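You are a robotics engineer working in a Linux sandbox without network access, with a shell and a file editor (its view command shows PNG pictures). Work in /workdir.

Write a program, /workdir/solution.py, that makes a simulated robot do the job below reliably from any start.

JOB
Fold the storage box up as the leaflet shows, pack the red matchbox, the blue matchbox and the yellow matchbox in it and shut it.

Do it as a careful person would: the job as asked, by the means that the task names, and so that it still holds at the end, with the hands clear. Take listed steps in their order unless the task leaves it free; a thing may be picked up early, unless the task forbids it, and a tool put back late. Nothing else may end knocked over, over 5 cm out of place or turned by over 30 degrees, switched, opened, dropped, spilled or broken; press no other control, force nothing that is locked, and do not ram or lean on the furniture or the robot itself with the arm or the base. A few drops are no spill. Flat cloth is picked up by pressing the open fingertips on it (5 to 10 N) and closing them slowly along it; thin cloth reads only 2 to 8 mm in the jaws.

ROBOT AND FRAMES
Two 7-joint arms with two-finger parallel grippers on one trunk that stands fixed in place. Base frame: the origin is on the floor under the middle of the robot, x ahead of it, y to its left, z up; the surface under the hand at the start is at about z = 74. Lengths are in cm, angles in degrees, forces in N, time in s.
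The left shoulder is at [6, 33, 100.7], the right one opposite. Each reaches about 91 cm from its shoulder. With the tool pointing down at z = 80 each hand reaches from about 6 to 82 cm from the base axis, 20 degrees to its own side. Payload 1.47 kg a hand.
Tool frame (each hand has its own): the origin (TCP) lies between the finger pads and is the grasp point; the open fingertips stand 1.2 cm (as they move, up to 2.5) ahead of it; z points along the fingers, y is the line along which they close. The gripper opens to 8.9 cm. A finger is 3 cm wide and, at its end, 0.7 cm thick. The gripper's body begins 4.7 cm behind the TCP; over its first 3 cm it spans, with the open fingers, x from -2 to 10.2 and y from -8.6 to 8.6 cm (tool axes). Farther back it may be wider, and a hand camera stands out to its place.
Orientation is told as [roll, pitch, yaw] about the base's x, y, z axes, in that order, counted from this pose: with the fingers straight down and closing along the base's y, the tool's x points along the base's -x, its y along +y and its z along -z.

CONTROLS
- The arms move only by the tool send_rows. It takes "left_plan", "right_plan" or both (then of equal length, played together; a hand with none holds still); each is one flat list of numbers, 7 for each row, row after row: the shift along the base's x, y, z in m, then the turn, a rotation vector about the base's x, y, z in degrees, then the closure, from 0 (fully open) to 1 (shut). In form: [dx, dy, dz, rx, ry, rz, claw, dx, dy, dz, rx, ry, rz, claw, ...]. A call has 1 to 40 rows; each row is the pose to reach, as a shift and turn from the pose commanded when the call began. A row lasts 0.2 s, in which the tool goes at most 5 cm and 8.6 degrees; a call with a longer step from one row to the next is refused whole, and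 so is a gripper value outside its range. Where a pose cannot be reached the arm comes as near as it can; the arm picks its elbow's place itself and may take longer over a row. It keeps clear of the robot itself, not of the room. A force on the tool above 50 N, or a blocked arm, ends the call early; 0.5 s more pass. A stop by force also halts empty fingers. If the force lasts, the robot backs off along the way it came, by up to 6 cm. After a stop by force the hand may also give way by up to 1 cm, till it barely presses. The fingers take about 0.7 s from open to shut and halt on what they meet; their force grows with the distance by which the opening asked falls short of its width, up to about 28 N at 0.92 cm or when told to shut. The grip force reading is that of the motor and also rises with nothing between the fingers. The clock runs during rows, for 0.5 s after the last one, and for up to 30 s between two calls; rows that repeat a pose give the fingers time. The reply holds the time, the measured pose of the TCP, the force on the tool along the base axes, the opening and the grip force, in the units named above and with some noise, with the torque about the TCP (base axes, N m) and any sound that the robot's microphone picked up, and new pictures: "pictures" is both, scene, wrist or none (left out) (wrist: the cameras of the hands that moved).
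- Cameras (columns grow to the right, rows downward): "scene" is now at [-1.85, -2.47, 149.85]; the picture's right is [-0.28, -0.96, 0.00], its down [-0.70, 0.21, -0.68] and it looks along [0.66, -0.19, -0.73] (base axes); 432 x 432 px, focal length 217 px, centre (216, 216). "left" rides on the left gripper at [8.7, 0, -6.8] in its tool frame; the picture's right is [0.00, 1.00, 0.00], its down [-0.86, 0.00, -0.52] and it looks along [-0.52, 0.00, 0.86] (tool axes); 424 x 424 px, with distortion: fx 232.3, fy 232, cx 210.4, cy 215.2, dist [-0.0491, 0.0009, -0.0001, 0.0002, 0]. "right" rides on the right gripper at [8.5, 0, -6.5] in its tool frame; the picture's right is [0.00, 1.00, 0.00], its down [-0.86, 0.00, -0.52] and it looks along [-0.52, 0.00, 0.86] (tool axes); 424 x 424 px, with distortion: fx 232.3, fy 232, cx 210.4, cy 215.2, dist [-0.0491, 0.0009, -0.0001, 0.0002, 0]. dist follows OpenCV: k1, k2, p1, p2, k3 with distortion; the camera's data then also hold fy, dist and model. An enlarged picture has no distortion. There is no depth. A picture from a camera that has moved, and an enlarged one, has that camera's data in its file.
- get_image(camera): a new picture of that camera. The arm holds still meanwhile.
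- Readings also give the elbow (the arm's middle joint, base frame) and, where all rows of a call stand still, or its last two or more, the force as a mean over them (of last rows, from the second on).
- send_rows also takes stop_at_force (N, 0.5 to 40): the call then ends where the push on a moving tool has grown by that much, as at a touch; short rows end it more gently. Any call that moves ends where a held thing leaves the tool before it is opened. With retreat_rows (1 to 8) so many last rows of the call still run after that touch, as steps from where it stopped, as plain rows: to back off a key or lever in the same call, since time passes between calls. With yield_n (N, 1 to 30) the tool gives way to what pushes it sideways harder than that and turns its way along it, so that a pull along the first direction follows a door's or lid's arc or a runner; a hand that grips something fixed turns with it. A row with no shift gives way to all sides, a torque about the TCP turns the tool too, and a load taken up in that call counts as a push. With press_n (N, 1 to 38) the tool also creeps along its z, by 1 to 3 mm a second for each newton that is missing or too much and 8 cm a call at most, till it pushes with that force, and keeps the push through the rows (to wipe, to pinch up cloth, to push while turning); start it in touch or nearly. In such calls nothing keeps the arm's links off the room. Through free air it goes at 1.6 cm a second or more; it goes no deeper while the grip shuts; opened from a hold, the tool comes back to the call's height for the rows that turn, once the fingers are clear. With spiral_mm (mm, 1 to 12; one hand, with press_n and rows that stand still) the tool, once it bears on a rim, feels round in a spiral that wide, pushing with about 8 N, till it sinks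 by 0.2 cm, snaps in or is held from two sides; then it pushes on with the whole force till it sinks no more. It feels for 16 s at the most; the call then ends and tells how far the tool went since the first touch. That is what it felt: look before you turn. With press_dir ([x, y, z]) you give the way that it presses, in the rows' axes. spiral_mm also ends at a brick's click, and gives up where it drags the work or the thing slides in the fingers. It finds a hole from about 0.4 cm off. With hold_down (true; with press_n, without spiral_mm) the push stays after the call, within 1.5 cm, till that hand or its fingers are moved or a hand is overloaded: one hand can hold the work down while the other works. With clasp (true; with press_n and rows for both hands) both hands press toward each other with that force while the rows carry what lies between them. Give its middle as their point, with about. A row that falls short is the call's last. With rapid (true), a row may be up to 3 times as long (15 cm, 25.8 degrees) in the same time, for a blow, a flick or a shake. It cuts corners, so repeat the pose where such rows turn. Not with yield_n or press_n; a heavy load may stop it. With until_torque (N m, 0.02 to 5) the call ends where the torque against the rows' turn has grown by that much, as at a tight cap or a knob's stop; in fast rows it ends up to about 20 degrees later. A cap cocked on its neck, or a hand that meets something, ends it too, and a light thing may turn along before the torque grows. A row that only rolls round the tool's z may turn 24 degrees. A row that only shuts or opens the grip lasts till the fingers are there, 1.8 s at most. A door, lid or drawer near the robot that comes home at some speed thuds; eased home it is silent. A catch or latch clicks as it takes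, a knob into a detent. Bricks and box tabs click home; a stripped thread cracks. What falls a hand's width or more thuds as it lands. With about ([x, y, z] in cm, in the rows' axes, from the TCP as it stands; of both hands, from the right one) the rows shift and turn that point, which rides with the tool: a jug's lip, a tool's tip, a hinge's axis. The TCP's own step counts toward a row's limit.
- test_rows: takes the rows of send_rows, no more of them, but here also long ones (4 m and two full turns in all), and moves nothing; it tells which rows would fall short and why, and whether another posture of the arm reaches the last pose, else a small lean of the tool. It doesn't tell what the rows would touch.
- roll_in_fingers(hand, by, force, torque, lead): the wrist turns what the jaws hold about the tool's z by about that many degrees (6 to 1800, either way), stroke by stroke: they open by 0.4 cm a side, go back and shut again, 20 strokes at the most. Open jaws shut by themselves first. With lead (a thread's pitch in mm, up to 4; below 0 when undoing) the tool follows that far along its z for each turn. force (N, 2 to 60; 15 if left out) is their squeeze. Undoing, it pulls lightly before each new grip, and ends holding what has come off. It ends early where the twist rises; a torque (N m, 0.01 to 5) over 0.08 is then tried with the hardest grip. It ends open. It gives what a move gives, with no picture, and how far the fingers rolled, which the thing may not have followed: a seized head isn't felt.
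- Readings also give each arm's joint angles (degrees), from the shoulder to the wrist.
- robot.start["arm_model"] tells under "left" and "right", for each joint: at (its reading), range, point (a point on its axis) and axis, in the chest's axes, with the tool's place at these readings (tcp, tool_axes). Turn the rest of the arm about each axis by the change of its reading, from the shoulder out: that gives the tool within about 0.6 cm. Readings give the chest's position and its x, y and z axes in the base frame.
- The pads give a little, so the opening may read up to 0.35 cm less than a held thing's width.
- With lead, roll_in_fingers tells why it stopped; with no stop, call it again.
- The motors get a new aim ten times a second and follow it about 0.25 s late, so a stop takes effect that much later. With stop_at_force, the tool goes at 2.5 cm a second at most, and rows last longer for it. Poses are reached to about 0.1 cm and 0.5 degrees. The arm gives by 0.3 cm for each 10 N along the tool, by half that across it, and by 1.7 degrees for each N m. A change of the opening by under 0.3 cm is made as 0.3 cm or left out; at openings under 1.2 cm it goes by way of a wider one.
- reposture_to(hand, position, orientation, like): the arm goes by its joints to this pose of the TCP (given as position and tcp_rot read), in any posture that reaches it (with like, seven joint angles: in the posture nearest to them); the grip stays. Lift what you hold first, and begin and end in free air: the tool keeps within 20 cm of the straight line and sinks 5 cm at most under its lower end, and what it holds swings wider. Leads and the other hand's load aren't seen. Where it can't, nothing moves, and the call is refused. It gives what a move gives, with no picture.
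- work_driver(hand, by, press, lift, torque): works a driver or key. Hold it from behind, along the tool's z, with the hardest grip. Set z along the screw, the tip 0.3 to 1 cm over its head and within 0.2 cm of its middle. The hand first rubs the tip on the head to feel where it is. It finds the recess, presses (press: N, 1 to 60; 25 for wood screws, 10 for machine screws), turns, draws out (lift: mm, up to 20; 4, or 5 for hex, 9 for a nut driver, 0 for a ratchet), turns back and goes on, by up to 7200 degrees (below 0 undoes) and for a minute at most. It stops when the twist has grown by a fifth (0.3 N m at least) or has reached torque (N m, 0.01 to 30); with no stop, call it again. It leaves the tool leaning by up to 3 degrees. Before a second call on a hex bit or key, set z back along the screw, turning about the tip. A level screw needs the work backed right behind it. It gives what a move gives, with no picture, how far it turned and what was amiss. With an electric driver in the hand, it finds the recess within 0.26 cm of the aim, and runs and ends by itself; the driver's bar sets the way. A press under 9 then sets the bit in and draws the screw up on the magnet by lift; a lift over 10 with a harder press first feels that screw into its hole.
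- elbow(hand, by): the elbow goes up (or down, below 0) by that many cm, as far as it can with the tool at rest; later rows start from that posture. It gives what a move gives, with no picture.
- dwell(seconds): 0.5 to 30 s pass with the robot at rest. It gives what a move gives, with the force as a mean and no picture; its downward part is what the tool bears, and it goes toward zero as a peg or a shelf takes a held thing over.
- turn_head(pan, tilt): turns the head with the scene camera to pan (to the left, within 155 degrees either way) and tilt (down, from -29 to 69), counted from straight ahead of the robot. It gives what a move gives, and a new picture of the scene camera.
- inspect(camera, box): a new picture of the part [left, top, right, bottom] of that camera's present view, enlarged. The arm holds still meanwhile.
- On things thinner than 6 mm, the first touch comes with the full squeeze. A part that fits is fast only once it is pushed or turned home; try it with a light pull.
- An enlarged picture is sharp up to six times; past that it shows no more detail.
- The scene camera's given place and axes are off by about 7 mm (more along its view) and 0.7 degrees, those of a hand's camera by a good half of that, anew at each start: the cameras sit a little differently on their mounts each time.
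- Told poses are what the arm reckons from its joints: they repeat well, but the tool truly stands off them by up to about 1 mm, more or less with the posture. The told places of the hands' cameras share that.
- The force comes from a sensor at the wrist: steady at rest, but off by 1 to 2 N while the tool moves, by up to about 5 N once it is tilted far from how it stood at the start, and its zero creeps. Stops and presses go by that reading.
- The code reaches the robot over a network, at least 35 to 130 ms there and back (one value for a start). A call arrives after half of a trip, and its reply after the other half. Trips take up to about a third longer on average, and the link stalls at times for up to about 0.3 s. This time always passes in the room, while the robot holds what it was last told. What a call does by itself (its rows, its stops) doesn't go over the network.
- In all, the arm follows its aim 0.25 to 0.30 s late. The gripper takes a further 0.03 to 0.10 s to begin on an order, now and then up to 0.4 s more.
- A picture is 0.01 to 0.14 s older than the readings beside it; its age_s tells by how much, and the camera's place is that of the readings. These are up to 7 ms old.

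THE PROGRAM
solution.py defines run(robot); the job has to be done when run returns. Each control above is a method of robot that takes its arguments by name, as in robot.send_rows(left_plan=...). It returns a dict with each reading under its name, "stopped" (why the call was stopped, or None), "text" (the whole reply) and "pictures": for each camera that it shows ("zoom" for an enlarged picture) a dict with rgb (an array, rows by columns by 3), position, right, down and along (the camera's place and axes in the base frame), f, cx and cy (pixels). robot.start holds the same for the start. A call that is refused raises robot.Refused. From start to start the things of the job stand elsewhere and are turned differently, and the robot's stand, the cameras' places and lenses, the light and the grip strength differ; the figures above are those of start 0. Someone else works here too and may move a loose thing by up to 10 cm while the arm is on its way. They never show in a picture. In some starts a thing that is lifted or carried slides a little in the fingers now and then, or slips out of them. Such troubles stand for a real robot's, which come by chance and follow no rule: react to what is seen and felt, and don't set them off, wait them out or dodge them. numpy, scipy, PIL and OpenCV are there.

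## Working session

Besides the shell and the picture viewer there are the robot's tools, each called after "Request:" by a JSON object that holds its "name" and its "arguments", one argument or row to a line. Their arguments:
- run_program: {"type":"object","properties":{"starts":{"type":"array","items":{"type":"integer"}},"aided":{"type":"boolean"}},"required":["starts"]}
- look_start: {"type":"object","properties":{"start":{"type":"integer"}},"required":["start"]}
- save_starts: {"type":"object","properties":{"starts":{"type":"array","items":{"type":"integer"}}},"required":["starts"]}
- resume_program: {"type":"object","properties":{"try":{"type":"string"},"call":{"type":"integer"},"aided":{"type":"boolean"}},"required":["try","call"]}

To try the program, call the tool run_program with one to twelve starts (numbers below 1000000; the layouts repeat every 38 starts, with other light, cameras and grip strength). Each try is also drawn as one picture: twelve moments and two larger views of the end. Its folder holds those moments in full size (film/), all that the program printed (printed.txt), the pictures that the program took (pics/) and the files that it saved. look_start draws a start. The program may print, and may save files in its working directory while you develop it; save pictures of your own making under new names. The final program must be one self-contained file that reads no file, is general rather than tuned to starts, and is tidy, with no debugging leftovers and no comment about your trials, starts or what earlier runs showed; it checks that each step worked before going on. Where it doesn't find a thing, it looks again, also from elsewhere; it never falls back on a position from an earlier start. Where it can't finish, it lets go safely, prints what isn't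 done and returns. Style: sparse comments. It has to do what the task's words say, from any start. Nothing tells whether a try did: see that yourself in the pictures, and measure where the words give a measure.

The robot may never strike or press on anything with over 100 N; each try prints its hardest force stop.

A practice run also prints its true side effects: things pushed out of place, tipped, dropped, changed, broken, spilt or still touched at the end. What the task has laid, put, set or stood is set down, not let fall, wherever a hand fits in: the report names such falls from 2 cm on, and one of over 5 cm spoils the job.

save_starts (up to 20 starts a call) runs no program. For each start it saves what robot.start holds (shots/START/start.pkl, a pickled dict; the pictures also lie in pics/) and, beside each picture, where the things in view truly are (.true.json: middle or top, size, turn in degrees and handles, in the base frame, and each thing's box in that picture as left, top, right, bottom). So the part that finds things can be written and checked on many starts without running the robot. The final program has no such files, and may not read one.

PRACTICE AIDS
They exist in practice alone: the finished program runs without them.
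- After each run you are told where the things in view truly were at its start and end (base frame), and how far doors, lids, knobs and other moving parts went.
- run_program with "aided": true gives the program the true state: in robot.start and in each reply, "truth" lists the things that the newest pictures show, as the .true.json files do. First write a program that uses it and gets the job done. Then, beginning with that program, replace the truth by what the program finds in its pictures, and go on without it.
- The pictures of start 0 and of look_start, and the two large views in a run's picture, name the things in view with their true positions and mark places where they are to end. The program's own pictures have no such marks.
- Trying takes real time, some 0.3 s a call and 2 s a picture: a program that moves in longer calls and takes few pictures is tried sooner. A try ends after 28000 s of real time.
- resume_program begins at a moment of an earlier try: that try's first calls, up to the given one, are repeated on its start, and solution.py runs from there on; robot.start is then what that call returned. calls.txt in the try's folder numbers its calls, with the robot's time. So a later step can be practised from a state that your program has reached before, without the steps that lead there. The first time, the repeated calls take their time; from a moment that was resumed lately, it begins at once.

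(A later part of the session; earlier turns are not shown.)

```bash
cd /workdir; ls; wc -l src/*; cat mk.sh; cat src/a_core.py src/b1_card.py src/c_moves.py
```

```text
__pycache__
dev
mk.sh
mont.py
pics
runs
shots
solution.py
src
start0
tmp
  192 src/a_core.py
   48 src/b1_card.py
   73 src/c_moves.py
  264 src/d_fold.py
  149 src/e_pack.py
   17 src/t.py
   19 src/t1.py
   12 src/t2.py
   61 src/x_dbg.py
   53 src/y_aid.py
  888 total
#!/bin/sh
cat src/[a-e]*_*.py src/x_dbg.py "$@" > solution.py
"""Folds the mailer box, packs the three matchboxes in it and shuts it.

Lengths are in cm and angles in degrees. A hand pose is [tip x, y, z, lean x, lean y, yaw, opening].
The box frame has X to the right, Y toward the lid and its origin under the middle of the floor;
a side s is 1 for the right and -1 for the left.
"""
import re

import cv2
import numpy as np
from numpy.linalg import norm
from scipy import ndimage
from scipy.optimize import least_squares
from scipy.spatial.transform import Rotation

TABLE = 74.0
OPEN = 8.88
DOWN = np.diag([-1.0, 1.0, -1.0])
HAND = {1: 'right', -1: 'left'}
COLOURS = ('blue', 'red', 'yellow')
MATCHBOX = np.array([5.4, 3.8, 1.7])


class Trouble(Exception):
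    pass


def vec(*values):
    return np.array(values, float)


def sin(a):
    return np.sin(np.radians(a))


def cos(a):
    return np.cos(np.radians(a))


def turn(*v):
    return Rotation.from_rotvec(np.radians(v)).as_matrix()


def rotvec(matrix):
    return np.degrees(Rotation.from_matrix(matrix).as_rotvec())


def wrap(a, period=360):
    return (a + period / 2) % period - period / 2


# ---------------------------------------------------------------- hands

def tip_ahead(width):
    return np.sqrt(5.5 ** 2 - (width / 2 - 0.86) ** 2) - 2.97


def tool_axes(q):
    return turn(-q[4], q[3], 0) @ turn(0, 0, q[5]) @ DOWN


def tool_pose(q):
    axes = tool_axes(q)
    return q[:3] - axes[:, 2] * tip_ahead(q[6]), axes


def pose_of(tip, axes, near_yaw, width):
    a = np.cross([0, 0, 1], -axes[:, 2])
    a *= np.degrees(np.arccos(np.clip(-axes[2, 2], -1, 1))) / max(norm(a), 1e-9)
    yaw = near_yaw + rotvec(turn(*-a) @ axes @ DOWN @ turn(0, 0, -near_yaw))[2]
    return vec(*tip, a[1], -a[0], yaw, width)


def shifted(q, by=(0, 0, 0), width=None):
    return vec(*(q[:3] + by), *q[3:6], q[6] if width is None else width)


def raised(q, height, width=None):
    return shifted(q, (0, 0, height), width)


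class Frame:
    """Where the box stands; turned is 0 when its lid points straight away from the robot."""

    def __init__(self, x, y, turned):
        self.origin, self.turned, self.axes = vec(x, y, TABLE), turned, turn(0, 0, turned - 90)

    def way(self, *v):
        return self.axes @ v

    def at(self, *p):
        return self.origin + self.axes @ p

    def local(self, p):
        return (p - self.origin) @ self.axes

    def pose(self, p, lean=(0, 0), yaw=0, width=0):
        return vec(*self.at(*p), *self.way(*lean, 0)[:2], yaw + self.turned, width)

    def finger(self, p, lean, yaw, width, side):
        """The pose that puts the tip of the finger on the given side at p."""
        q = self.pose(p, lean, yaw, width)
        across = tool_axes(q)[:, 1]
        return shifted(q, -across * np.sign(across @ self.way(*side)) * width / 2)

    def corner(self, p, lean, way):
        """The pose that puts at p the corner of the shut fingers that leads along the way."""
        q = self.pose(p, lean)
        axes = tool_axes(q)
        return shifted(q, -axes @ (np.sign(self.way(*way) @ axes) * (1.55, 0.59, 0)))


class Arms:
    def __init__(self, robot):
        self.robot, self.last, self.pose = robot, robot.start, {}
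        for hand in HAND.values():
            self.pose[hand] = vec(0, 0, 0, 0, 0, 145, OPEN)
            self.sync(hand)

    def measured(self, hand):
        axes = Rotation.from_euler('xyz', self.last[hand + '_tcp_rot'], degrees=True).as_matrix() @ DOWN
        return vec(*self.last[hand + '_position']), axes

    def sync(self, hand):
        point, axes = self.measured(hand)
        yaw, width = self.pose[hand][5:]
        self.pose[hand] = pose_of(point + axes[:, 2] * tip_ahead(width), axes, yaw, width)

    def width(self, hand):
        return self.last[hand + '_grip_width']

    def force(self, hand):
        return vec(*self.last[hand + '_wrist_force'])

    def tip(self, hand):
        point, axes = self.measured(hand)
        return point + axes[:, 2] * tip_ahead(self.width(hand))

    def rows(self, hand, path, step, swing):
        rows, start = [], self.pose[hand]
        for goal in path:
            poses = [tool_pose(start + (goal - start) * f) for f in np.linspace(0, 1, 9)]
            need = [max(norm(b[0] - a[0]) / step, norm(rotvec(b[1] @ a[1].T)) / swing) for a, b in zip(poses, poses[1:])]
            n = int(np.ceil(max(8 * max(need), abs(goal[6] - start[6]) / 2.5, 1) - 1e-6))
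            rows += [start + (goal - start) * k / n for k in range(1, n + 1)]
            start = goal
        return rows

    def plan(self, hand, rows):
        point, axes = tool_pose(self.pose[hand])
        numbers = []
        for q in rows:
            p, a = tool_pose(q)
            numbers += [*(p - point) / 100, *rotvec(a @ axes.T), np.clip(1 - q[6] / OPEN, 0, 1)]
        return {hand + '_plan': [float(x) for x in numbers]}

    def go(self, hand, *path, step=4.0, swing=7.5, wait=0, **options):
        """Moves through the poses, by at most step and swing a row; tells whether a touch ended the move."""
        rows = self.rows(hand, path, step, swing)
        rows += [rows[-1]] * wait
        while rows:
            part = rows[:40]
            self.last = self.robot.send_rows(**self.plan(hand, part), **options)
            self.pose[hand], text = part[-1], self.last['text']
            (point, axes), (aim, aim_axes) = self.measured(hand), tool_pose(part[-1])
            off, skew = norm(point - aim), norm(rotvec(axes @ aim_axes.T))
            short = 'out of reach' in text or norm(self.force(hand)) < 4 and (off > 0.15 or skew > 1)
            if self.last['stopped'] or 'press_n' in options or short:
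                self.sync(hand)
            if not self.last['stopped']:
                rows = rows[40:]
            elif 'left the tool' in text:
                done = int(re.search(r'stopped in row (\d+)', text).group(1))
                rows = self.rows(hand, rows[min(done, len(rows) - 1):], 4.8, 8.2)
            elif 'stop_at_force' in options:
                return True
            else:
                raise Trouble('a move of the %s hand was stopped by force' % hand)
        return False

    def by(self, hand, shift=(0, 0, 0), width=None, **options):
        return self.go(hand, shifted(self.pose[hand], shift, width), **options)

    def dwell(self, seconds):
        self.last = self.robot.dwell(seconds=seconds)

    def press(self, hand, q, force, stay=True):
        self.go(hand, raised(q, 8), raised(q, 3))
        if self.by(hand, (0, 0, -2.2), step=0.5, stop_at_force=6) or not self.by(hand, (0, 0, -1.7), step=0.3, stop_at_force=2):
            raise Trouble('the %s hand did not find the card where it was seen' % hand)
        self.by(hand, press_n=force, hold_down=stay, press_dir=[0, 0, -1], wait=2)



# ---------------------------------------------------------------- the card

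THICK = 0.17


def mirrored(half):
    return half + [(-x, y) for x, y in half[::-1]]


def make_panels():
    """name: parent, the way from its crease outward, the crease's place along that way, flat outline."""
    notch = [(1.05 * cos(a), -10.7 + 1.05 * sin(a)) for a in (0, 30, 60)]
    corner = [(5.13 + 2.2 * cos(a), 23.95 + 2.2 * sin(a)) for a in (0, 30, 60, 90)]
    panels = {'floor': (None, None, 0, mirrored([(8.57, -5.35), (8.57, 5.35)])),
              'front': ('floor', (0, -1), 5.35, mirrored([(8.35, -5.35), (8.35, -10.7)] + notch)),
              'back': ('floor', (0, 1), 5.35, mirrored([(8.35, 5.35), (8.35, 10.8)])),
              'lid': ('back', (0, 1), 10.8, mirrored([(7.8, 10.8), (7.8, 21.2)])),
              'tuck': ('lid', (0, 1), 21.2, mirrored([(7.33, 21.2)] + corner))}
    ear = [(8.35, 10.47), (10.9, 10.47), (13.33, 9.0), (13.33, 5.95), (12.98, 5.6), (8.35, 5.6)]
    wing = [(7.8, 11.0), (9.3, 11.6), (11, 13.3), (12.35, 15.4), (12.35, 19.25), (7.8, 20.8)]
    for s, side in HAND.items():
        for name, parent, crease, outline in (
                ('front ear', 'front', 8.35, [(x, -y) for x, y in ear]), ('back ear', 'back', 8.35, ear), ('wing', 'lid', 7.8, wing),
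                ('outer', 'floor', 8.57, [(8.57, -5.4), (14, -5.4), (14, 5.4), (8.57, 5.4)]),
                ('top', side + ' outer', 14, [(14, -5.1), (14.47, -5.1), (14.47, 5.1), (14, 5.1)]),
                ('inner', side + ' top', 14.47, [(14.47, -4.85), (19.73, -4.85), (19.73, 4.85), (14.47, 4.85)])):
            panels[side + ' ' + name] = parent, (s, 0), crease, [(s * x, y) for x, y in outline]
    return panels


PANELS = make_panels()


def folded(angles):
    """Each panel's turn and shift from the flat blank, in the box frame."""
    placed = {}
    for name, (parent, way, crease, _) in PANELS.items():
        if parent is None:
            placed[name] = np.eye(3), np.zeros(3)
            continue
        a, (x, y) = np.radians(angles.get(name, 0)), way
        cross = np.array([[0, 0, -x], [0, 0, -y], [x, y, 0]])
        fold = np.eye(3) + np.sin(a) * cross + (1 - np.cos(a)) * cross @ cross
        hinge, (axes, shift) = vec(x * crease, y * crease, THICK / 2), placed[parent]
        placed[name] = axes @ fold, shift + axes @ (hinge - fold @ hinge)
    return placed

# ---------------------------------------------------------------- poses at the box

HALF = 5.35
GRIP = 3.8


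def outward(s):
    """The yaw that turns the hand's camera to side s."""
    return 180 - 90 * s


def slanted(box, s, p, lean=45):
    return box.pose((s * p[0], p[1], p[2]), (s * lean, 0))


def front_grip(box, s, width=0, tipped=0, out=0):
    """The pinch on the front wall, with the box tipped onto its edge on side s."""
    x, z = 8.57 - GRIP, 2.0 * cos(out)
    p = (s * (8.57 - x * cos(tipped) + z * sin(tipped)), -HALF - 2 * sin(out) - width / 12,
         (x + 0.35) * sin(tipped) + z * cos(tipped))
    return box.pose(p, (s * tipped, -out), outward(s), width)


def lid_grip(box, s, width=0, back=0, y=HALF):
    return box.pose((s * (8.0 + back * sin(27)), y, 12.4 + back * cos(27)), (s * 27, 0), outward(s), width)


def side_jaws(box, s, x, z, lean, width, back=8):
    """Jaws across the wall on side s, with the inner finger's tip at x, z."""
    axes = box.axes @ turn(0, s * lean, 0) @ turn(back, 0, 0) @ turn(0, 0, 90) @ DOWN
    tip = box.at(s * (x + width / 2 * cos(lean)), -0.4, z - width / 2 * sin(lean))
    return pose_of(tip, axes, box.turned, width)


def under_side(box, s, angle, radius, width=0):
    return side_jaws(box, s, 8.9 + radius * cos(angle), radius * sin(angle), 45, width)


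def rolling(box, s, angle):
    """The inner finger rolls the inner wall over by the angle while the outer one backs the outer wall."""
    radius = 2.75 - 0.4 * min(angle / 100, 1)
    hinge, radius = (8.57, radius) if angle <= 90 else (8.1, radius - 0.47)
    off = 0.1 + 0.59 * sin(max(45 - angle, 0))
    x, z = hinge - radius * sin(angle) + off * cos(angle), 5.65 + radius * cos(angle) + off * sin(angle)
    lean = min(45, (180 - angle) / 2)
    return side_jaws(box, s, x, z, lean, 4.1 if angle < 90 else (8.72 - x) / cos(lean))


def closing(box, s, angle, z, lean):
    x = 8.1 - (0.1 + (5.45 - z) * sin(180 - angle)) / cos(180 - angle)
    return side_jaws(box, s, x, z + 0.2, lean, (8.62 - x) / cos(lean))


def behind_flap(box, s, hinge, angle, radius, z, end=1, lean=45):
    """A finger behind a flap on an upright crease at the back (end 1) or front (end -1), folded by the angle."""
    y = 5.45 - radius * sin(angle) + 1.55 * np.clip((90 - angle) / 25, -1, 1)
    return slanted(box, s, (hinge + radius * cos(angle), end * y, z), lean)


def corner_at(box, y, z, edge):
    return slanted(box, 1, (3, y - edge * 1.55, z + 0.38), 40)


def on_lid(box, angle, radius, off=0.1):
    return corner_at(box, HALF - radius * sin(angle) + off * cos(angle), 5.45 + radius * cos(angle) + off * sin(angle), -1)


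def on_tuck(box, angle, bend, radius, off=0.1, edge=1):
    total = angle + bend
    return corner_at(box, HALF - 10.4 * sin(angle) - radius * sin(total) + off * cos(total),
                     5.45 + 10.4 * cos(angle) + radius * cos(total) + off * sin(total), edge)
```

```bash
cd /workdir; cat src/d_fold.py
```

```text
# ---------------------------------------------------------------- the job

class Job:
    def __init__(self, robot):
        self.robot, self.arms = robot, Arms(robot)
        self.box = self.angles = None

    def rest(self, s, yaw=None):
        pose = self.arms.pose[HAND[s]]
        goal = self.box.pose((s * 22, -5, 17), (s * 20, 0), yaw or 0)
        first = vec(*goal[:5], pose[5], 0)
        self.arms.go(HAND[s], first, *([] if yaw is None else [goal]))

    def look(self):
        arms, box = self.arms, self.box
        self.rest(-1)
        over = box.pose((0, -1, 23.5), (0, 11), 0, OPEN)
        if self.box.local(arms.pose['right'][:3])[2] < 20:
            self.rest(1)
        arms.go('right', over, wait=1)
        self.measure()
        self.rest(1)

    def pinch(self, s):
        arms, hand = self.arms, HAND[s]
        self.rest(s, outward(s))
        arms.go(hand, raised(front_grip(self.box, s, 5), 9), front_grip(self.box, s, 5), wait=1)
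        arms.go(hand, *[front_grip(self.box, s, w) for w in (3, 1.5, 0)], wait=3)
        if not 0.08 < arms.width(hand) < 0.5:
            raise Trouble('the front wall is not in the fingers')

    def let_go(self, s):
        self.arms.go(HAND[s], front_grip(self.box, s, 3), wait=2)
        self.arms.by(HAND[s], (0, 0, 8))

    def hold_lid(self, s, at=HALF):
        arms, box, hand = self.arms, self.box, HAND[s]
        axes, shift = folded(self.angles)['lid']
        y = (axes @ (0, 17.7, 0) + shift)[1] - 0.4
        self.rest(s, outward(s))
        arms.go(hand, lid_grip(box, s, 6, 9, y), lid_grip(box, s, 6, 0, y), wait=1)
        arms.go(hand, lid_grip(box, s, 3, 0, (y + at) / 2), lid_grip(box, s, 1.3, 0, at), lid_grip(box, s, 0, 0, at), step=1, wait=3)
        if not 0.08 < arms.width(hand) < 0.7:
            raise Trouble('the lid is not in the fingers')

    def free_lid(self, s):
        self.arms.by(HAND[s], width=5, wait=2)
        self.arms.go(HAND[s], lid_grip(self.box, s, 5, 9))

    def front_wall(self):
        arms, box = self.arms, self.box

        def pad(angle, depth, out=0):
            lean = min(27, 90 - angle)
            p = (-5.5, -HALF - 0.1 - 5.25 * cos(angle) + depth * sin(lean) - out, 0.1 + 5.3 * sin(angle) - depth * cos(lean))
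            return box.finger(p, (0, -lean), 270, OPEN, (0, -1, 0))

        def over(angle):
            return box.finger((-5.5, -HALF - 4.3 * cos(angle), 0.2 + 4.3 * sin(angle)), (0, 0), 270, OPEN, (0, -1, 0))

        self.rest(1, 90)
        self.rest(-1, 270)
        arms.press('right', box.pose((5.5, 1.5, 0.6), (22, 8), 90), 15)
        arms.go('left', raised(pad(0, -3, 0.9), 10))
        arms.go('left', pad(0, -3, 0.9), pad(0, 2.2, 0.9), step=2)
        arms.go('left', *[pad(a, 2.2 - a / 75) for a in (0, 10, 20, 35, 50, 63, 76, 90)],
                *[over(a) for a in (105, 120, 132, 144, 153)], step=1.5)
        arms.dwell(12)
        arms.go('left', over(110), raised(over(80), 4))
        self.rest(-1)
        arms.by('right', (1, 0, 8))

    def crease_back(self):
        arms, box = self.arms, self.box

        def arc(a):
            return box.pose((GRIP, HALF - 10.7 * cos(a) + 2 * sin(0.6 * a), 10.7 * sin(a) + 2 * cos(0.6 * a)), (0, 0.6 * a), 90)

        self.pinch(1)
        self.rest(-1, 270)
        arms.press('left', box.pose((-6, 8.7, 0.6), (-27, 0), 270), 6)
        arms.go('right', *[arc(a) for a in range(10, 61, 10)], step=1.5, wait=12)
        arms.go('left', box.pose((-7, 9, 8), (-27, 0), 270), box.pose((-8, 7, 17), (-27, 0), 270), box.pose((-20, -2, 18), (-20, 0), 270))
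        arms.go('right', *[arc(a) for a in range(50, -1, -10)], step=2)
        arms.press('left', box.pose((-6, 0, 0.6), (-25, -5), 270), 15)
        self.let_go(1)

    def back_wall(self):
        arms, box = self.arms, self.box

        def lift(a):
            return box.pose((9.5, 6.9 + 13.2 * cos(a), max(1.2, 13.2 * sin(a) - 3.8)), (45, min(a / 3 - 20, 0)))

        def push(a):
            radius = np.interp(a, (100, 125), (9.5, 4.5))
            return box.corner((8.25, HALF + radius * cos(a) + 0.1 * sin(a), 0.1 + radius * sin(a) - 0.1 * cos(a)),
                              (49, np.interp(a, (75, 115), (12, 0))), (0, -sin(a), cos(a)))

        self.crease_back()
        self.rest(1, 0)
        arms.go('right', *[box.pose(p, (45, -11)) for p in ((17, 17.5, 7), (14.8, 18, 1.2), (10.5, 18.3, 1.2))], step=3)
        arms.go('right', lift(30), lift(45), lift(60), push(75), push(87), step=2, wait=10)
        arms.go('right', push(75), lift(60), lift(38), step=3)
        arms.go('left', box.pose((-8, 0, 7), (-25, -5), 270))
        arms.press('left', box.pose((-17, 0, 0.2), (-10, 0), 270, 6.6), 20)
        arms.go('right', lift(45), lift(60), *[push(a) for a in (75, 88, 100, 112, 125, 137)], step=2)
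        arms.go('right', push(146), push(158), step=0.3, stop_at_force=10)
        arms.dwell(12)
        arms.go('right', *[push(a) for a in (137, 125, 112, 100, 88, 80)], slanted(box, 1, (14.5, 9, 10)), step=2)
        arms.by('left', (0, 0, 8))

    def ear(self, s, end, most):
        arms, box, hand = self.arms, self.box, HAND[s]

        def at(angle, radius=3.1):
            q = behind_flap(box, s, 8.8, angle, radius, 1.6, end)
            if end > 0:  # lean away from the lid's wing
                late = np.clip((angle - 90) / 60, 0, 1)
                q[2:5] = q[2] + 1 + 0.6 * late, *box.way(s * (45 - 23 * late), -18 - 9 * late, 0)[:2]
            return q

        start = shifted(at(0, 3.8), box.way(0, end * 1.7, 0))
        arms.go(hand, *[shifted(start, box.way(s * x, y, z)) for x, y, z in ((4, -3, 13), (3, 0, 7), (2, 0, 0))], start)
        arms.go(hand, at(0, 3.8), at(25, 3.7), at(50, 3.4), *[at(a) for a in (70, 90, 115, 140, most)], step=1.5, wait=4)
        arms.go(hand, at(140), at(110), at(80), shifted(at(80), box.way(s * 7, 0, 6)))

    def back_ear(self, s):
        self.pinch(s)
        self.hold_lid(-s)
        self.let_go(s)
        self.rest(s, 0)
        self.ear(s, 1, 165)
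        if s > 0:  # lifting the lid bends this wing into the side wall's way
            self.arms.go('right', *[slanted(self.box, 1, (x, y, 11.5)) for x, y in ((15, 2), (11, 2), (11, 5.4))], step=1.5, wait=5)
            self.arms.go('right', *[slanted(self.box, 1, (x, 2, 11.5)) for x in (11, 15)])
        self.free_lid(-s)

    def front_ear(self, s):
        self.rest(s, 0)
        self.pinch(-s)
        self.ear(s, -1, 162)
        self.let_go(-s)

    def straighten(self):
        self.pinch(1)
        self.hold_lid(-1)
        self.arms.dwell(3)
        self.free_lid(-1)
        self.let_go(1)

    def outer_wall(self, s):
        arms, box, hand, other = self.arms, self.box, HAND[s], HAND[-s]
        self.rest(s, 0)
        self.pinch(-s)
        arms.go(other, front_grip(box, -s, 0, 12, 3))
        arms.go(hand, slanted(box, s, (22.5, -1.5, 7)))
        arms.go(hand, slanted(box, s, (22.5, -1.5, 1)), slanted(box, s, (17.5, -1.5, 1)), step=2)
        arms.go(other, front_grip(box, -s, 0, 0, 2))
        arms.go(hand, *[under_side(box, s, a, r) for a, r in ((25, 8.5), (45, 8.2), (65, 8), (78, 7), (87, 4.5))], step=1.5, wait=15)
        arms.go(hand, *[under_side(box, s, a, r) for a, r in ((75, 6), (55, 8), (35, 9), (30, 13))], step=3)
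        self.let_go(-s)

    def inner_wall(self, s):
        arms, box, hand = self.arms, self.box, HAND[s]
        first = self.angles.get(HAND[-s] + ' outer', 0) < 75
        if first:  # the back wall has to be kept upright till one side is locked
            self.pinch(s)
            self.hold_lid(-s, HALF + 0.4)
            self.let_go(s)
        else:
            self.pinch(-s)
        self.rest(s, 0)
        arms.go(hand, under_side(box, s, 28, 14), under_side(box, s, 22, 9))
        arms.go(hand, under_side(box, s, 45, 8.2), under_side(box, s, 65, 8), under_side(box, s, 78, 8.2, 4.2), step=1.5)
        arms.go(hand, *[rolling(box, s, a) for a in range(0, 111, 10)], step=0.6, swing=4)
        for angle, z, lean in ((130, 3.0, 15), (145, 2.1, 8), (158, 1.8, 4), (170, 1.9, 2), (180, 2.0, 0)):
            arms.go(hand, closing(box, s, angle, z, lean), step=0.4, swing=4, wait=2)
        for _ in range(1):
            arms.by(hand, width=0, wait=5)
            heard = arms.last['text']
            arms.by(hand, width=2.5, wait=3)
            arms.by(hand, (0, 0, 5.5))
            arms.go(hand, side_jaws(box, s, 8.2, 7, 0, 0, 5), wait=2)
            arms.by(hand, (0, 0, -2), step=0.2, stop_at_force=10)
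            heard += arms.last['text']
            arms.by(hand, (0, 0, 3))
        arms.by(hand, (0, 0, 4))
        (self.free_lid if first else self.let_go)(-s)

    def wing(self, s):
        arms, box, hand = self.arms, self.box, HAND[s]

        def at(angle):
            return behind_flap(box, s, 8.25, angle, 2.9, 8.9, 1, 55)

        start = slanted(box, s, (11.3, 8.5, 8.9), 55)
        arms.go(hand, shifted(start, box.way(s * 4.5, -6, 6)), shifted(start, box.way(s * 2.5, 0, 4)), start)
        arms.go(hand, *[at(a) for a in (0, 25, 50, 70, 90, 115, 140, 162)], step=1.5)
        arms.dwell(8)
        arms.go(hand, at(130), at(100), at(80), shifted(at(80), box.way(s * 7, 0, 3)))

    def tuck(self):
        arms, box = self.arms, self.box

        def at(bend, off=0.1):
            return on_tuck(box, 0, bend, 3.6, off, np.clip((bend - 90) / 12, -1, 1))

        start = at(0, 1.5)
        arms.go('right', shifted(start, box.way(14, -5, 0)), shifted(start, box.way(10, 0, 0)), start)
        arms.go('right', *[at(a) for a in (0, 25, 50, 78, 90, 102, 118)], step=1.5, wait=3)
        arms.go('right', at(100), at(80), at(45), shifted(at(45), box.way(10, 0, 2)))

    def right_flaps(self):
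        self.rest(1, 0)
        self.hold_lid(-1)
        self.wing(1)
        self.tuck()
        self.free_lid(-1)

    def left_flap(self):
        self.rest(-1, 0)
        self.pinch(1)
        self.wing(-1)
        self.let_go(1)

    def shut(self):
        arms, box = self.arms, self.box
        self.rest(1, 0)
        self.rest(-1, 270)
        arms.press('left', box.pose((-8.1 - 1.55 * cos(25), 0, 5.55 - sin(25)), (-25, 0), 270, 6), 12)
        start = on_lid(box, 0, 9.5, 1.5)
        arms.go('right', shifted(start, box.way(12, 0, 0)), start)
        arms.go('right', *[on_lid(box, a, 9.5) for a in (0, 15, 30, 45, 60, 72, 84)], step=2.5, wait=5)
        arms.go('right', on_lid(box, 72, 9.5), on_lid(box, 58, 10.4), on_tuck(box, 58, 62, 0), step=2.5)
        for part in (((60, 63, 1.5), (62, 67, 2.9)), ((60, 85, 3),), ((55, 100, 3), (54, 112, 3)), ((61, 112, 3),), ((69, 109, 3),)):
            arms.go('right', *[on_tuck(box, *p) for p in part], step=1.5)
        arms.by('right', box.way(0, -2, 0.5))
        arms.by('right', (0, 0, 6))
        arms.go('right', on_lid(box, 60, 9.5, 0.3), *[on_lid(box, a, 9.5) for a in (65, 75, 84)], step=1.5)
        arms.by('right', (0, 0, -1.6), step=0.3, stop_at_force=12)
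        arms.by('right', (0, 0, 8))
        arms.by('left', box.way(-4, 0, 9))

    def drag(self, goal):
        """One stroke with the open fingers pressed on the blank, which slips and follows by about half."""
        arms, box, pivot = self.arms, self.box, (0, 3.5, 0)
        way, spin = goal.origin - box.origin, np.clip(goal.turned - box.turned, -19, 19)
        way *= min(1, 5 / max(norm(way), 1e-6))
        way = Frame(*(box.origin + way)[:2], box.turned + spin).at(*pivot) - box.at(*pivot)
        start = shifted(box.pose(pivot, (0, 0), 90 - 0.8 * spin, OPEN), -0.55 * way)
        start[3] -= 3 * max(stretch(start) + 2 - REACH, 0)
        arms.press('right', start, 8, False)
        q, sway = arms.pose['right'], box.way(0, min(abs(spin) / 2, 3), 0)
        arms.go('right', *[q + vec(*(2.1 * way * t + sway * sin(720 * t)), 0, 0, 2.6 * spin * t, 0) for t in np.arange(1, 9) / 8],
                step=0.8, swing=6, press_n=8, press_dir=[0, 0, -1])
        arms.by('right', (0, 0, 4))

    def carry_box(self, goal):
        self.rest(1)
        self.pinch(-1)
        self.arms.go('left', front_grip(goal, -1), step=1.5, swing=3, wait=2)
        self.box = goal
        self.let_go(-1)
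```

```bash
cd /workdir; cat src/e_pack.py src/x_dbg.py src/y_aid.py src/t.py
```

```text
    # ------------------------------------------------------------ matchboxes

    def reaches(self, *path):
        return 'short' not in self.robot.test_rows(**self.arms.plan('right', path))['text']

    def travel(self, goal, height=18):
        """Takes the empty right hand to the goal, over everything on the table."""
        now = self.arms.pose['right']
        top = TABLE + height
        self.arms.go('right', *([raised(now, top - now[2])] if now[2] < top - 1 else []),
                     raised(goal, max(top - goal[2], 0)), goal, wait=1)

    def grips(self, colour, narrow=False):
        """Upright grips that keep the hand over the mat and the fingers off the other matchboxes."""
        x, y, along = self.matchboxes[colour]
        found = []
        for quarter in range(-4, 5):
            yaw, size = wrap(along, 180) + 90 * quarter, MATCHBOX[1 - quarter % 2]
            q = vec(x, y, TABLE + 0.4, 0, 0, yaw, size + 2)
            if not -12 < yaw < 260 or narrow and quarter % 2 or stretch(q) > REACH:
                continue
            elbow = 5.3 + 0.37 * q[6]
            hand, fingers = ([q[:3] + tool_axes(q) @ (a, s * b, 0) for a, b in points for s in (1, -1)] for points in (
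                ((10.9, 2.2), (1.5, elbow), (-1.5, elbow), (-5.5, 2.5)), [(a, q[6] / 2 + 1.0) for a in (-1.6, 0, 1.6)]))
            if any(p[1] > self.mat.left + 2 or p[0] > self.mat.back + 4 for p in hand):
                continue
            if all(gap_to(m, p) > 0.3 for c, m in self.matchboxes.items() if c != colour for p in fingers):
                found.append((abs(yaw - (0 if narrow else 70)) + 60 * (quarter % 2), q))
        return [q for _, q in sorted(found, key=lambda f: f[0])]

    def slide(self, colour):
        """Draws a matchbox toward open ground under a fingertip, the hand leaning away from the mat's edges."""
        arms, mat = self.arms, self.mat
        start = vec(*self.matchboxes[colour][:2], TABLE + MATCHBOX[2])
        goal = vec(min(start[0], mat.back - 6), min(start[1], mat.left - 5.5), start[2])
        while stretch(vec(*goal, 0, 0, 0, 0)) > REACH - 2.5 or norm(goal - start) < 3:
            goal[0] -= 0.5
        if start[0] > mat.back - 5.5 or start[1] < mat.left - 15:
            postures = [(-lean * cos(yaw), -lean * sin(yaw), yaw) for lean in (30, 36) for yaw in (60, 45, 30)]
        else:
            postures = [(-lean, -40 + lean / 4, 180) for lean in (0, 8, 16, 24, 30)]
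        poses = [vec(*start, *posture, 0) for posture in postures]
        q = next((q for q in poses if stretch(q) < REACH), min(poses, key=stretch))
        q = raised(q, abs(tool_axes(q)[2, :2]) @ (1.55, 0.6))
        way = goal - start
        self.travel(shifted(q, (*0.6 * way[:2], 7)), 14)
        arms.go('right', raised(q, 3), raised(q, 1.2))
        arms.by('right', (0, 0, -2), step=0.2, stop_at_force=1.5)
        arms.by('right', press_n=3, press_dir=[0, 0, -1], wait=2)
        part = min(1, 9 / norm(way))
        arms.by('right', way * part * 1.08, step=0.6, press_n=3, press_dir=[0, 0, -1])
        arms.by('right', (0, 0, 2))
        arms.by('right', (-2, -3, 5))
        self.matchboxes[colour][:2] += way[:2] * part

    def take(self, colour, narrow=False):
        """Grips the matchbox where it is seen last thing; returns its size between the fingers."""
        arms = self.arms
        for _ in range(9):
            self.locate(colour)
            grips = [q for q in self.grips(colour, narrow) if self.reaches(raised(q, 7), q)]
            if not grips:
                self.slide(colour)
                continue
            q = grips[0]
            if narrow:
                q = vec(*q[:2], TABLE + 1.0, -LEAN * cos(q[5]), -LEAN * sin(q[5]), *q[5:])
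            self.travel(raised(q, 5), 9)
            before = self.matchboxes[colour].copy()
            if not self.spot(colour) or norm((self.matchboxes[colour] - before)[:2]) > 1.2 or abs(wrap(self.matchboxes[colour][2] - before[2], 180)) > 12:
                continue
            change = self.matchboxes[colour] - before
            q += (*change[:2], 0, 0, 0, wrap(change[2], 180), 0)
            size = q[6] - 2
            arms.go('right', raised(q, 2.2))
            if not arms.go('right', q, step=0.5, stop_at_force=6):
                arms.by('right', width=size - 0.6, wait=4)
                if self.holds(size):
                    return size
                arms.by('right', width=size + 2, wait=2)
            arms.by('right', (0, 0, 5))
        raise Trouble('the %s matchbox could not be gripped' % colour)

    def holds(self, size):
        return size - 0.45 < self.arms.width('right') < size + 0.35

    def set_down(self, q, size, room):
        arms = self.arms
        arms.go('right', raised(q, 0.6), step=2)
        arms.go('right', raised(q, -0.6), step=0.2, stop_at_force=3)
        arms.by('right', width=size + room, wait=3)

    def park(self, colour, place):
        arms = self.arms
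        for _ in range(4):
            size = self.take(colour)
            q = arms.pose['right']
            yaw = min((a for a in range(0, 181, 90) if (a % 180 == 0) == (size < 4.5)), key=lambda a: abs(a - q[5]))
            goal = vec(*place, q[2], 0, 0, yaw, q[6])
            arms.by('right', (0, 0, 2.4), step=1.5)
            side = vec(q[0], min(q[1], self.mat.left - 14), q[2] + 2.4, *q[3:])
            if self.carry(colour, size, side, raised(goal, 2.4)):
                self.set_down(goal, size, 2)
                arms.by('right', (0, 0, 6))
                self.matchboxes[colour] = vec(*place, 0)
                return
        raise Trouble('the %s matchbox keeps slipping' % colour)

    def carry(self, colour, size, *path):
        arms = self.arms
        for q in path:
            if self.holds(size):
                arms.go('right', q, step=3)
        if not self.holds(size):
            self.matchboxes[colour][:2] = arms.pose['right'][:2]
            arms.by('right', (0, 0, 6), size + 2)
        return self.holds(size) and arms.pose['right'][6] < size

    def pack(self, colour, x):
        arms = self.arms
        for _ in range(4):
            self.rest(1)
            size = self.take(colour, True)
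            box, q = self.box, arms.pose['right']
            goal = box.pose((x, -0.4, q[2] - TABLE + 0.17 + abs(x) / 25), (-1.3 * x, -LEAN), 0, q[6])
            beside = box.pose((19, -2, 3.4), (0, -LEAN), 0, q[6])
            arms.by('right', (0, 0, 2.4), step=1.5)
            if self.carry(colour, size, beside, shifted(beside, box.way(-5, 0, 4.4)), shifted(goal, box.way(0, -0.8, 6.6))):
                arms.go('right', shifted(goal, box.way(0, -0.4, 3)), step=2)
                self.set_down(goal, size, 0.5)
                arms.by('right', box.way(0, -1, 8), step=2)
                return


LEAN = 7
REACH = 63.8


def stretch(q):
    """How far the right wrist would be from its shoulder."""
    axis = tool_axes(q)[:, 2]
    arm = q[:3] - 26.9 * axis - (6, -33, 100.7)
    return np.hypot(arm @ axis, norm(np.cross(arm, axis)) - 7.6)


def gap_to(matchbox, point):
    x, y = abs((point[:2] - matchbox[:2]) @ turn(0, 0, matchbox[2])[:2, :2]) - MATCHBOX[:2] / 2
    return max(x, y)

import pickle, os, time
np.set_printoptions(precision=2, suppress=True, linewidth=200)
KNOWN = ('t:', 'left_', 'right_', 'chest', 'head pan')
def extra(r): return " ".join(l.replace("the force on the tool changed by as much as was asked; the commanded pose now lies on the row's line, as far along as the tool got", "touch") for l in r["text"].split("\n") if not l.startswith(KNOWN) and "joints allow" not in l and "stops so far" not in l)[:200]
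def short(n): return ''.join(w[0] for w in n[12:].split()).upper()
class Spy:
    def __init__(s, robot, n=0):
        s.r, s.n, s.start, s.Refused, s.truth, s.log, s.seen, s.tag = robot, n, robot.start, robot.Refused, {}, [], {}, ''
        s.out = open('trace.txt', 'w'); s.job = None; s.joints = []; s.note(robot.start)
    def note(s, r):
        for t in r.get('truth', []) or []: s.truth[t['name']] = t; s.seen[t['name']] = s.n
    def __getattr__(s, name):
        f = getattr(s.r, name)
        def call(**kw):
            s.n += 1; r = f(**kw); s.note(r); e = extra(r)
            if name == 'send_rows':
                h = 'left' if 'left_plan' in kw else 'right'
                F = s.job.box if s.job and s.job.box else Frame(0, 0, 90)
                ax = Rotation.from_euler('xyz', r[h + '_tcp_rot'], degrees=True).as_matrix() @ DOWN
                tip = r[h + '_position'] + ax[:, 2] * tip_ahead(r[h + '_grip_width'])
                s.out.write('%d %s t%.0f %s tip%s F%s w%.2f %s\n' % (s.n, s.tag, r['t'], h[0], F.local(tip).round(1), (r[h + '_wrist_force'] @ F.axes).round(1), r[h + '_grip_width'], s.news() + e[-60:])); s.out.flush()
                s.joints.append((s.n, s.tag, h, r[h + '_joint angles'], r[h + '_elbow'], tip, ax))
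                if e.strip() and not e.endswith('touch') and 'left the tool' not in e: print('   ', s.n, s.tag, h[0], e[:150])
            return r
        return call
    def angles(s, since=0): return {short(k): t['now'] for k, t in s.truth.items() if 'now' in t and k.startswith('storage box') and s.seen[k] >= since}
    def news(s):
        a = s.angles(); t = s.truth.get('storage box'); old = s.__dict__.setdefault('old', {})
        if t: a.update(x=t['centre'][0] * 5, y=t['centre'][1] * 5, yaw=t['yaw'] + 90, tilt=t['tilt'])
        d = {k: v for k, v in a.items() if abs(v - old.get(k, 0)) > .9}; old.update(d)
        return ' '.join('%s=%.1f' % (k, v / 5) if k in 'xy' else '%s=%.0f' % (k, v) for k, v in d.items()) + ' '
    def frame(s):
        t = s.truth['storage box']; return Frame(t['centre'][0], t['centre'][1], t['yaw'] + 90)
    def snap(s, c=None, half=42):
        pic = SCENE; c = s.frame().origin + vec(2, 0, 3) if c is None else c
        d = c - pic['position']; z = d @ pic['along']
        u, v = pic['cx'] + pic['f'] * (d @ pic['right']) / z, pic['cy'] + pic['f'] * (d @ pic['down']) / z
        return s.inspect(camera='scene', box=[int(u - half), int(v - half), int(u - half) + 2 * half, int(v - half) + 2 * half])
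    def say(s, since=0):
        t = s.truth['storage box']
        return '%s %s tilt%s ' % (t['centre'][:2], t['yaw'] + 90, t['tilt']) + ' '.join('%s=%.0f' % kv for kv in sorted(s.angles(since).items()) if abs(kv[1]) > 0.6)
SCENE = {}
def begin(robot, state=None):
    spy = Spy(robot); job = Job(spy); spy.job = job
    if state:
        d = pickle.load(open('/workdir/runs/%s/state_%d.pkl' % state, 'rb')); spy.n = state[1]
        SCENE.update(d.pop('scene')); spy.truth.update({**d.pop('truth'), **spy.truth}); spy.seen = {k: 0 for k in spy.truth}; job.arms.pose = d.pop('pose')
        for k, v in d.items(): setattr(job, k, Frame(*v[1:]) if isinstance(v, tuple) and len(v) == 4 and isinstance(v[0], str) and v[0] == 'F' else v)
    else: SCENE.update({k: v for k, v in robot.start['pictures']['scene'].items() if k != 'rgb'})
    rows = job.arms.rows
    def logged(hand, path, *a):
        out = rows(hand, path, *a); spy.log += [(spy.n + 1, spy.tag, hand, q) for q in out]; return out
    job.arms.rows = logged
    return spy, job
def mark(spy, tag):
    job = spy.job; spy.tag = tag
    d = {k: ('F', *v.origin[:2], v.turned) if isinstance(v, Frame) else v for k, v in vars(job).items() if k not in ('robot', 'arms', 'eyes') and not callable(v)}
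    pickle.dump(dict(d, pose=job.arms.pose, scene=SCENE, truth=spy.truth), open('state_%d.pkl' % spy.n, 'wb'))
    pickle.dump(spy.joints, open('joints.pkl', 'wb')); pickle.dump(spy.log, open('poses.pkl', 'wb'))
    print('#', spy.n, tag, 't%.0f' % job.arms.last['t'])

from types import SimpleNamespace
LOOKS = []
NAMES = dict(FW='front', BW='back', L='lid', TF='tuck', **{h[0].upper() + k: h + ' ' + v for h in ('left', 'right') for k, v in dict(FE='front ear', BE='back ear', OW='outer', WT='top', IW='inner', LW='wing').items()})
def aid(spy, job):
    arms = job.arms
    def measure():
        n = spy.n + 1
        pics = [spy.get_image(camera='right')['pictures']['right'], spy.inspect(camera='right', box=[80, 20, 344, 284])['pictures']['zoom']]
        spy.snap(); job.box = spy.frame(); job.angles = {NAMES[k]: v for k, v in spy.angles().items()}; print('  look', spy.say(n))
        LOOKS.append(dict(tag=spy.tag, pics=pics, truth={k: v for k, v in spy.truth.items()}, angles=spy.angles(n), tool=arms.measured('right'))); pickle.dump(LOOKS, open('looks.pkl', 'wb'))
    def true(c):
        t = spy.truth[c + ' matchbox']; return vec(*t['centre'][:2], t['yaw'])
    def spot(c):
        pic = spy.get_image(camera='right')['pictures']['right']; job.matchboxes[c] = true(c); print('  spot', c, true(c))
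        LOOKS.append(dict(tag='spot ' + c, pics=[pic], truth=dict(spy.truth), tool=arms.measured('right'))); pickle.dump(LOOKS, open('looks.pkl', 'wb')); return True
    def locate(c): spy.snap(vec(*job.matchboxes[c][:2], 75)); job.matchboxes[c] = true(c)
    job.measure, job.spot, job.locate = measure, spot, locate
    if not hasattr(job, 'matchboxes'):
        job.matchboxes = {c: true(c) for c in COLOURS}; job.box = spy.frame()
        x, y = spy.truth['glue pot']['centre'][:2]
        job.mat = SimpleNamespace(edge=x - 21.5, back=x + 17.5, left=y - 6.2, right=y - 56.5)
def plan(spy, job):
    arms, mat = job.arms, job.mat
    turned = np.clip(5 + 0.55 * (47 - mat.edge), 5, 20)
    x = max(mat.edge + 6.2 + 8.6 * sin(turned), 36.5)
    work = job.work = Frame(x, min(-26 - 0.38 * (54 - x), mat.left - 21), turned)
    places = [(x - 4 + 8 * k, work.origin[1] - 37) for k in range(3)]
    def bring(goal, tol, atol):
        for k in range(9):
            spy.snap(); job.box = spy.frame(); print('  drag', spy.say())
            if abs(goal.origin - job.box.origin)[0] < tol and abs(goal.origin - job.box.origin)[1] < tol + 1 and abs(job.box.turned) < atol: break
            job.drag(goal)
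    def park():
        arms.go('left', vec(32, 20, 102, 0, 0, 0, 0)); later = []
        for c in sorted(COLOURS, key=lambda c: job.matchboxes[c][1]):
            if job.grips(c): job.park(c, places.pop())
            else: later.append(c)
        if later: bring(Frame(mat.edge + 8.5, mat.left - 24, 0), 2, 8)
        for c in later: job.park(c, places.pop())
    return [('park', park), ('drag', lambda: bring(Frame(max(mat.edge + 6.5, 30), mat.left - 16, 0), .5, 4)), ('front', job.front_wall), ('move', lambda: job.carry_box(work)), ('back', job.back_wall),
            ('beL', lambda: job.back_ear(-1)), ('beR', lambda: job.back_ear(1)), ('feL', lambda: job.front_ear(-1)), ('feR', lambda: job.front_ear(1)), ('outR', lambda: job.outer_wall(1)), ('outL', lambda: job.outer_wall(-1)),
            ('inL', lambda: job.inner_wall(-1)), ('inR', lambda: job.inner_wall(1)),
            ('pack1', lambda: job.pack('red', -4.6)), ('pack2', lambda: job.pack('blue', 4.6)), ('pack3', lambda: job.pack('yellow', 0)),
            ('flapsR', job.right_flaps), ('flapL', job.left_flap), ('shut', job.shut)]
def run(robot):
    state = STATE and min(STATE, key=lambda s: norm(pickle.load(open('/workdir/runs/%s/state_%d.pkl' % s, 'rb'))['pose']['right'][:2] - robot.start['right_position'][:2]))
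    spy, job = begin(robot, state); aid(spy, job)
    steps = plan(spy, job); names = [n for n, _ in steps]
    for name, step in steps[names.index(FROM):names.index(TO) + 1]:
        mark(spy, name); step()
        if name != 'park': job.look()
    mark(spy, 'end')
def run(robot):
    spy, job = begin(robot, ('053_start15', 251)); aid(spy, job); arms, box = job.arms, job.box
    def J(t): print(t, vec(*arms.last['left_joint angles']), arms.last['left_elbow'])
    J('start'); job.rest(-1, 270); J('rest')
    up = raised(front_grip(box, -1, 5), 9)
    print(spy.test_rows(**arms.plan('left', [up]))['text'])
    for by in (-2, 2, 4):
        arms.last = spy.elbow(hand='left', by=by); J('elbow %d' % by)
    j = vec(*arms.last['left_joint angles'])
    for d in (-25, 25):
        like = j + (-d * .6, 0, d, 0, 0, 0, 0)
        try: arms.last = spy.reposture_to(hand='left', position=arms.last['left_position'], orientation=arms.last['left_tcp_rot'], like=list(like)); J('repost %d' % d); print(extra(arms.last))
        except Exception as e: print(e)
        arms.sync('left')
        print(spy.test_rows(**arms.plan('left', [up]))['text'])
        arms.go('left', up); J('up'); job.rest(-1, 270); J('rest')
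    job.rest(-1, 0); J('rest0'); job.rest(-1, 270); J('rest270')
```

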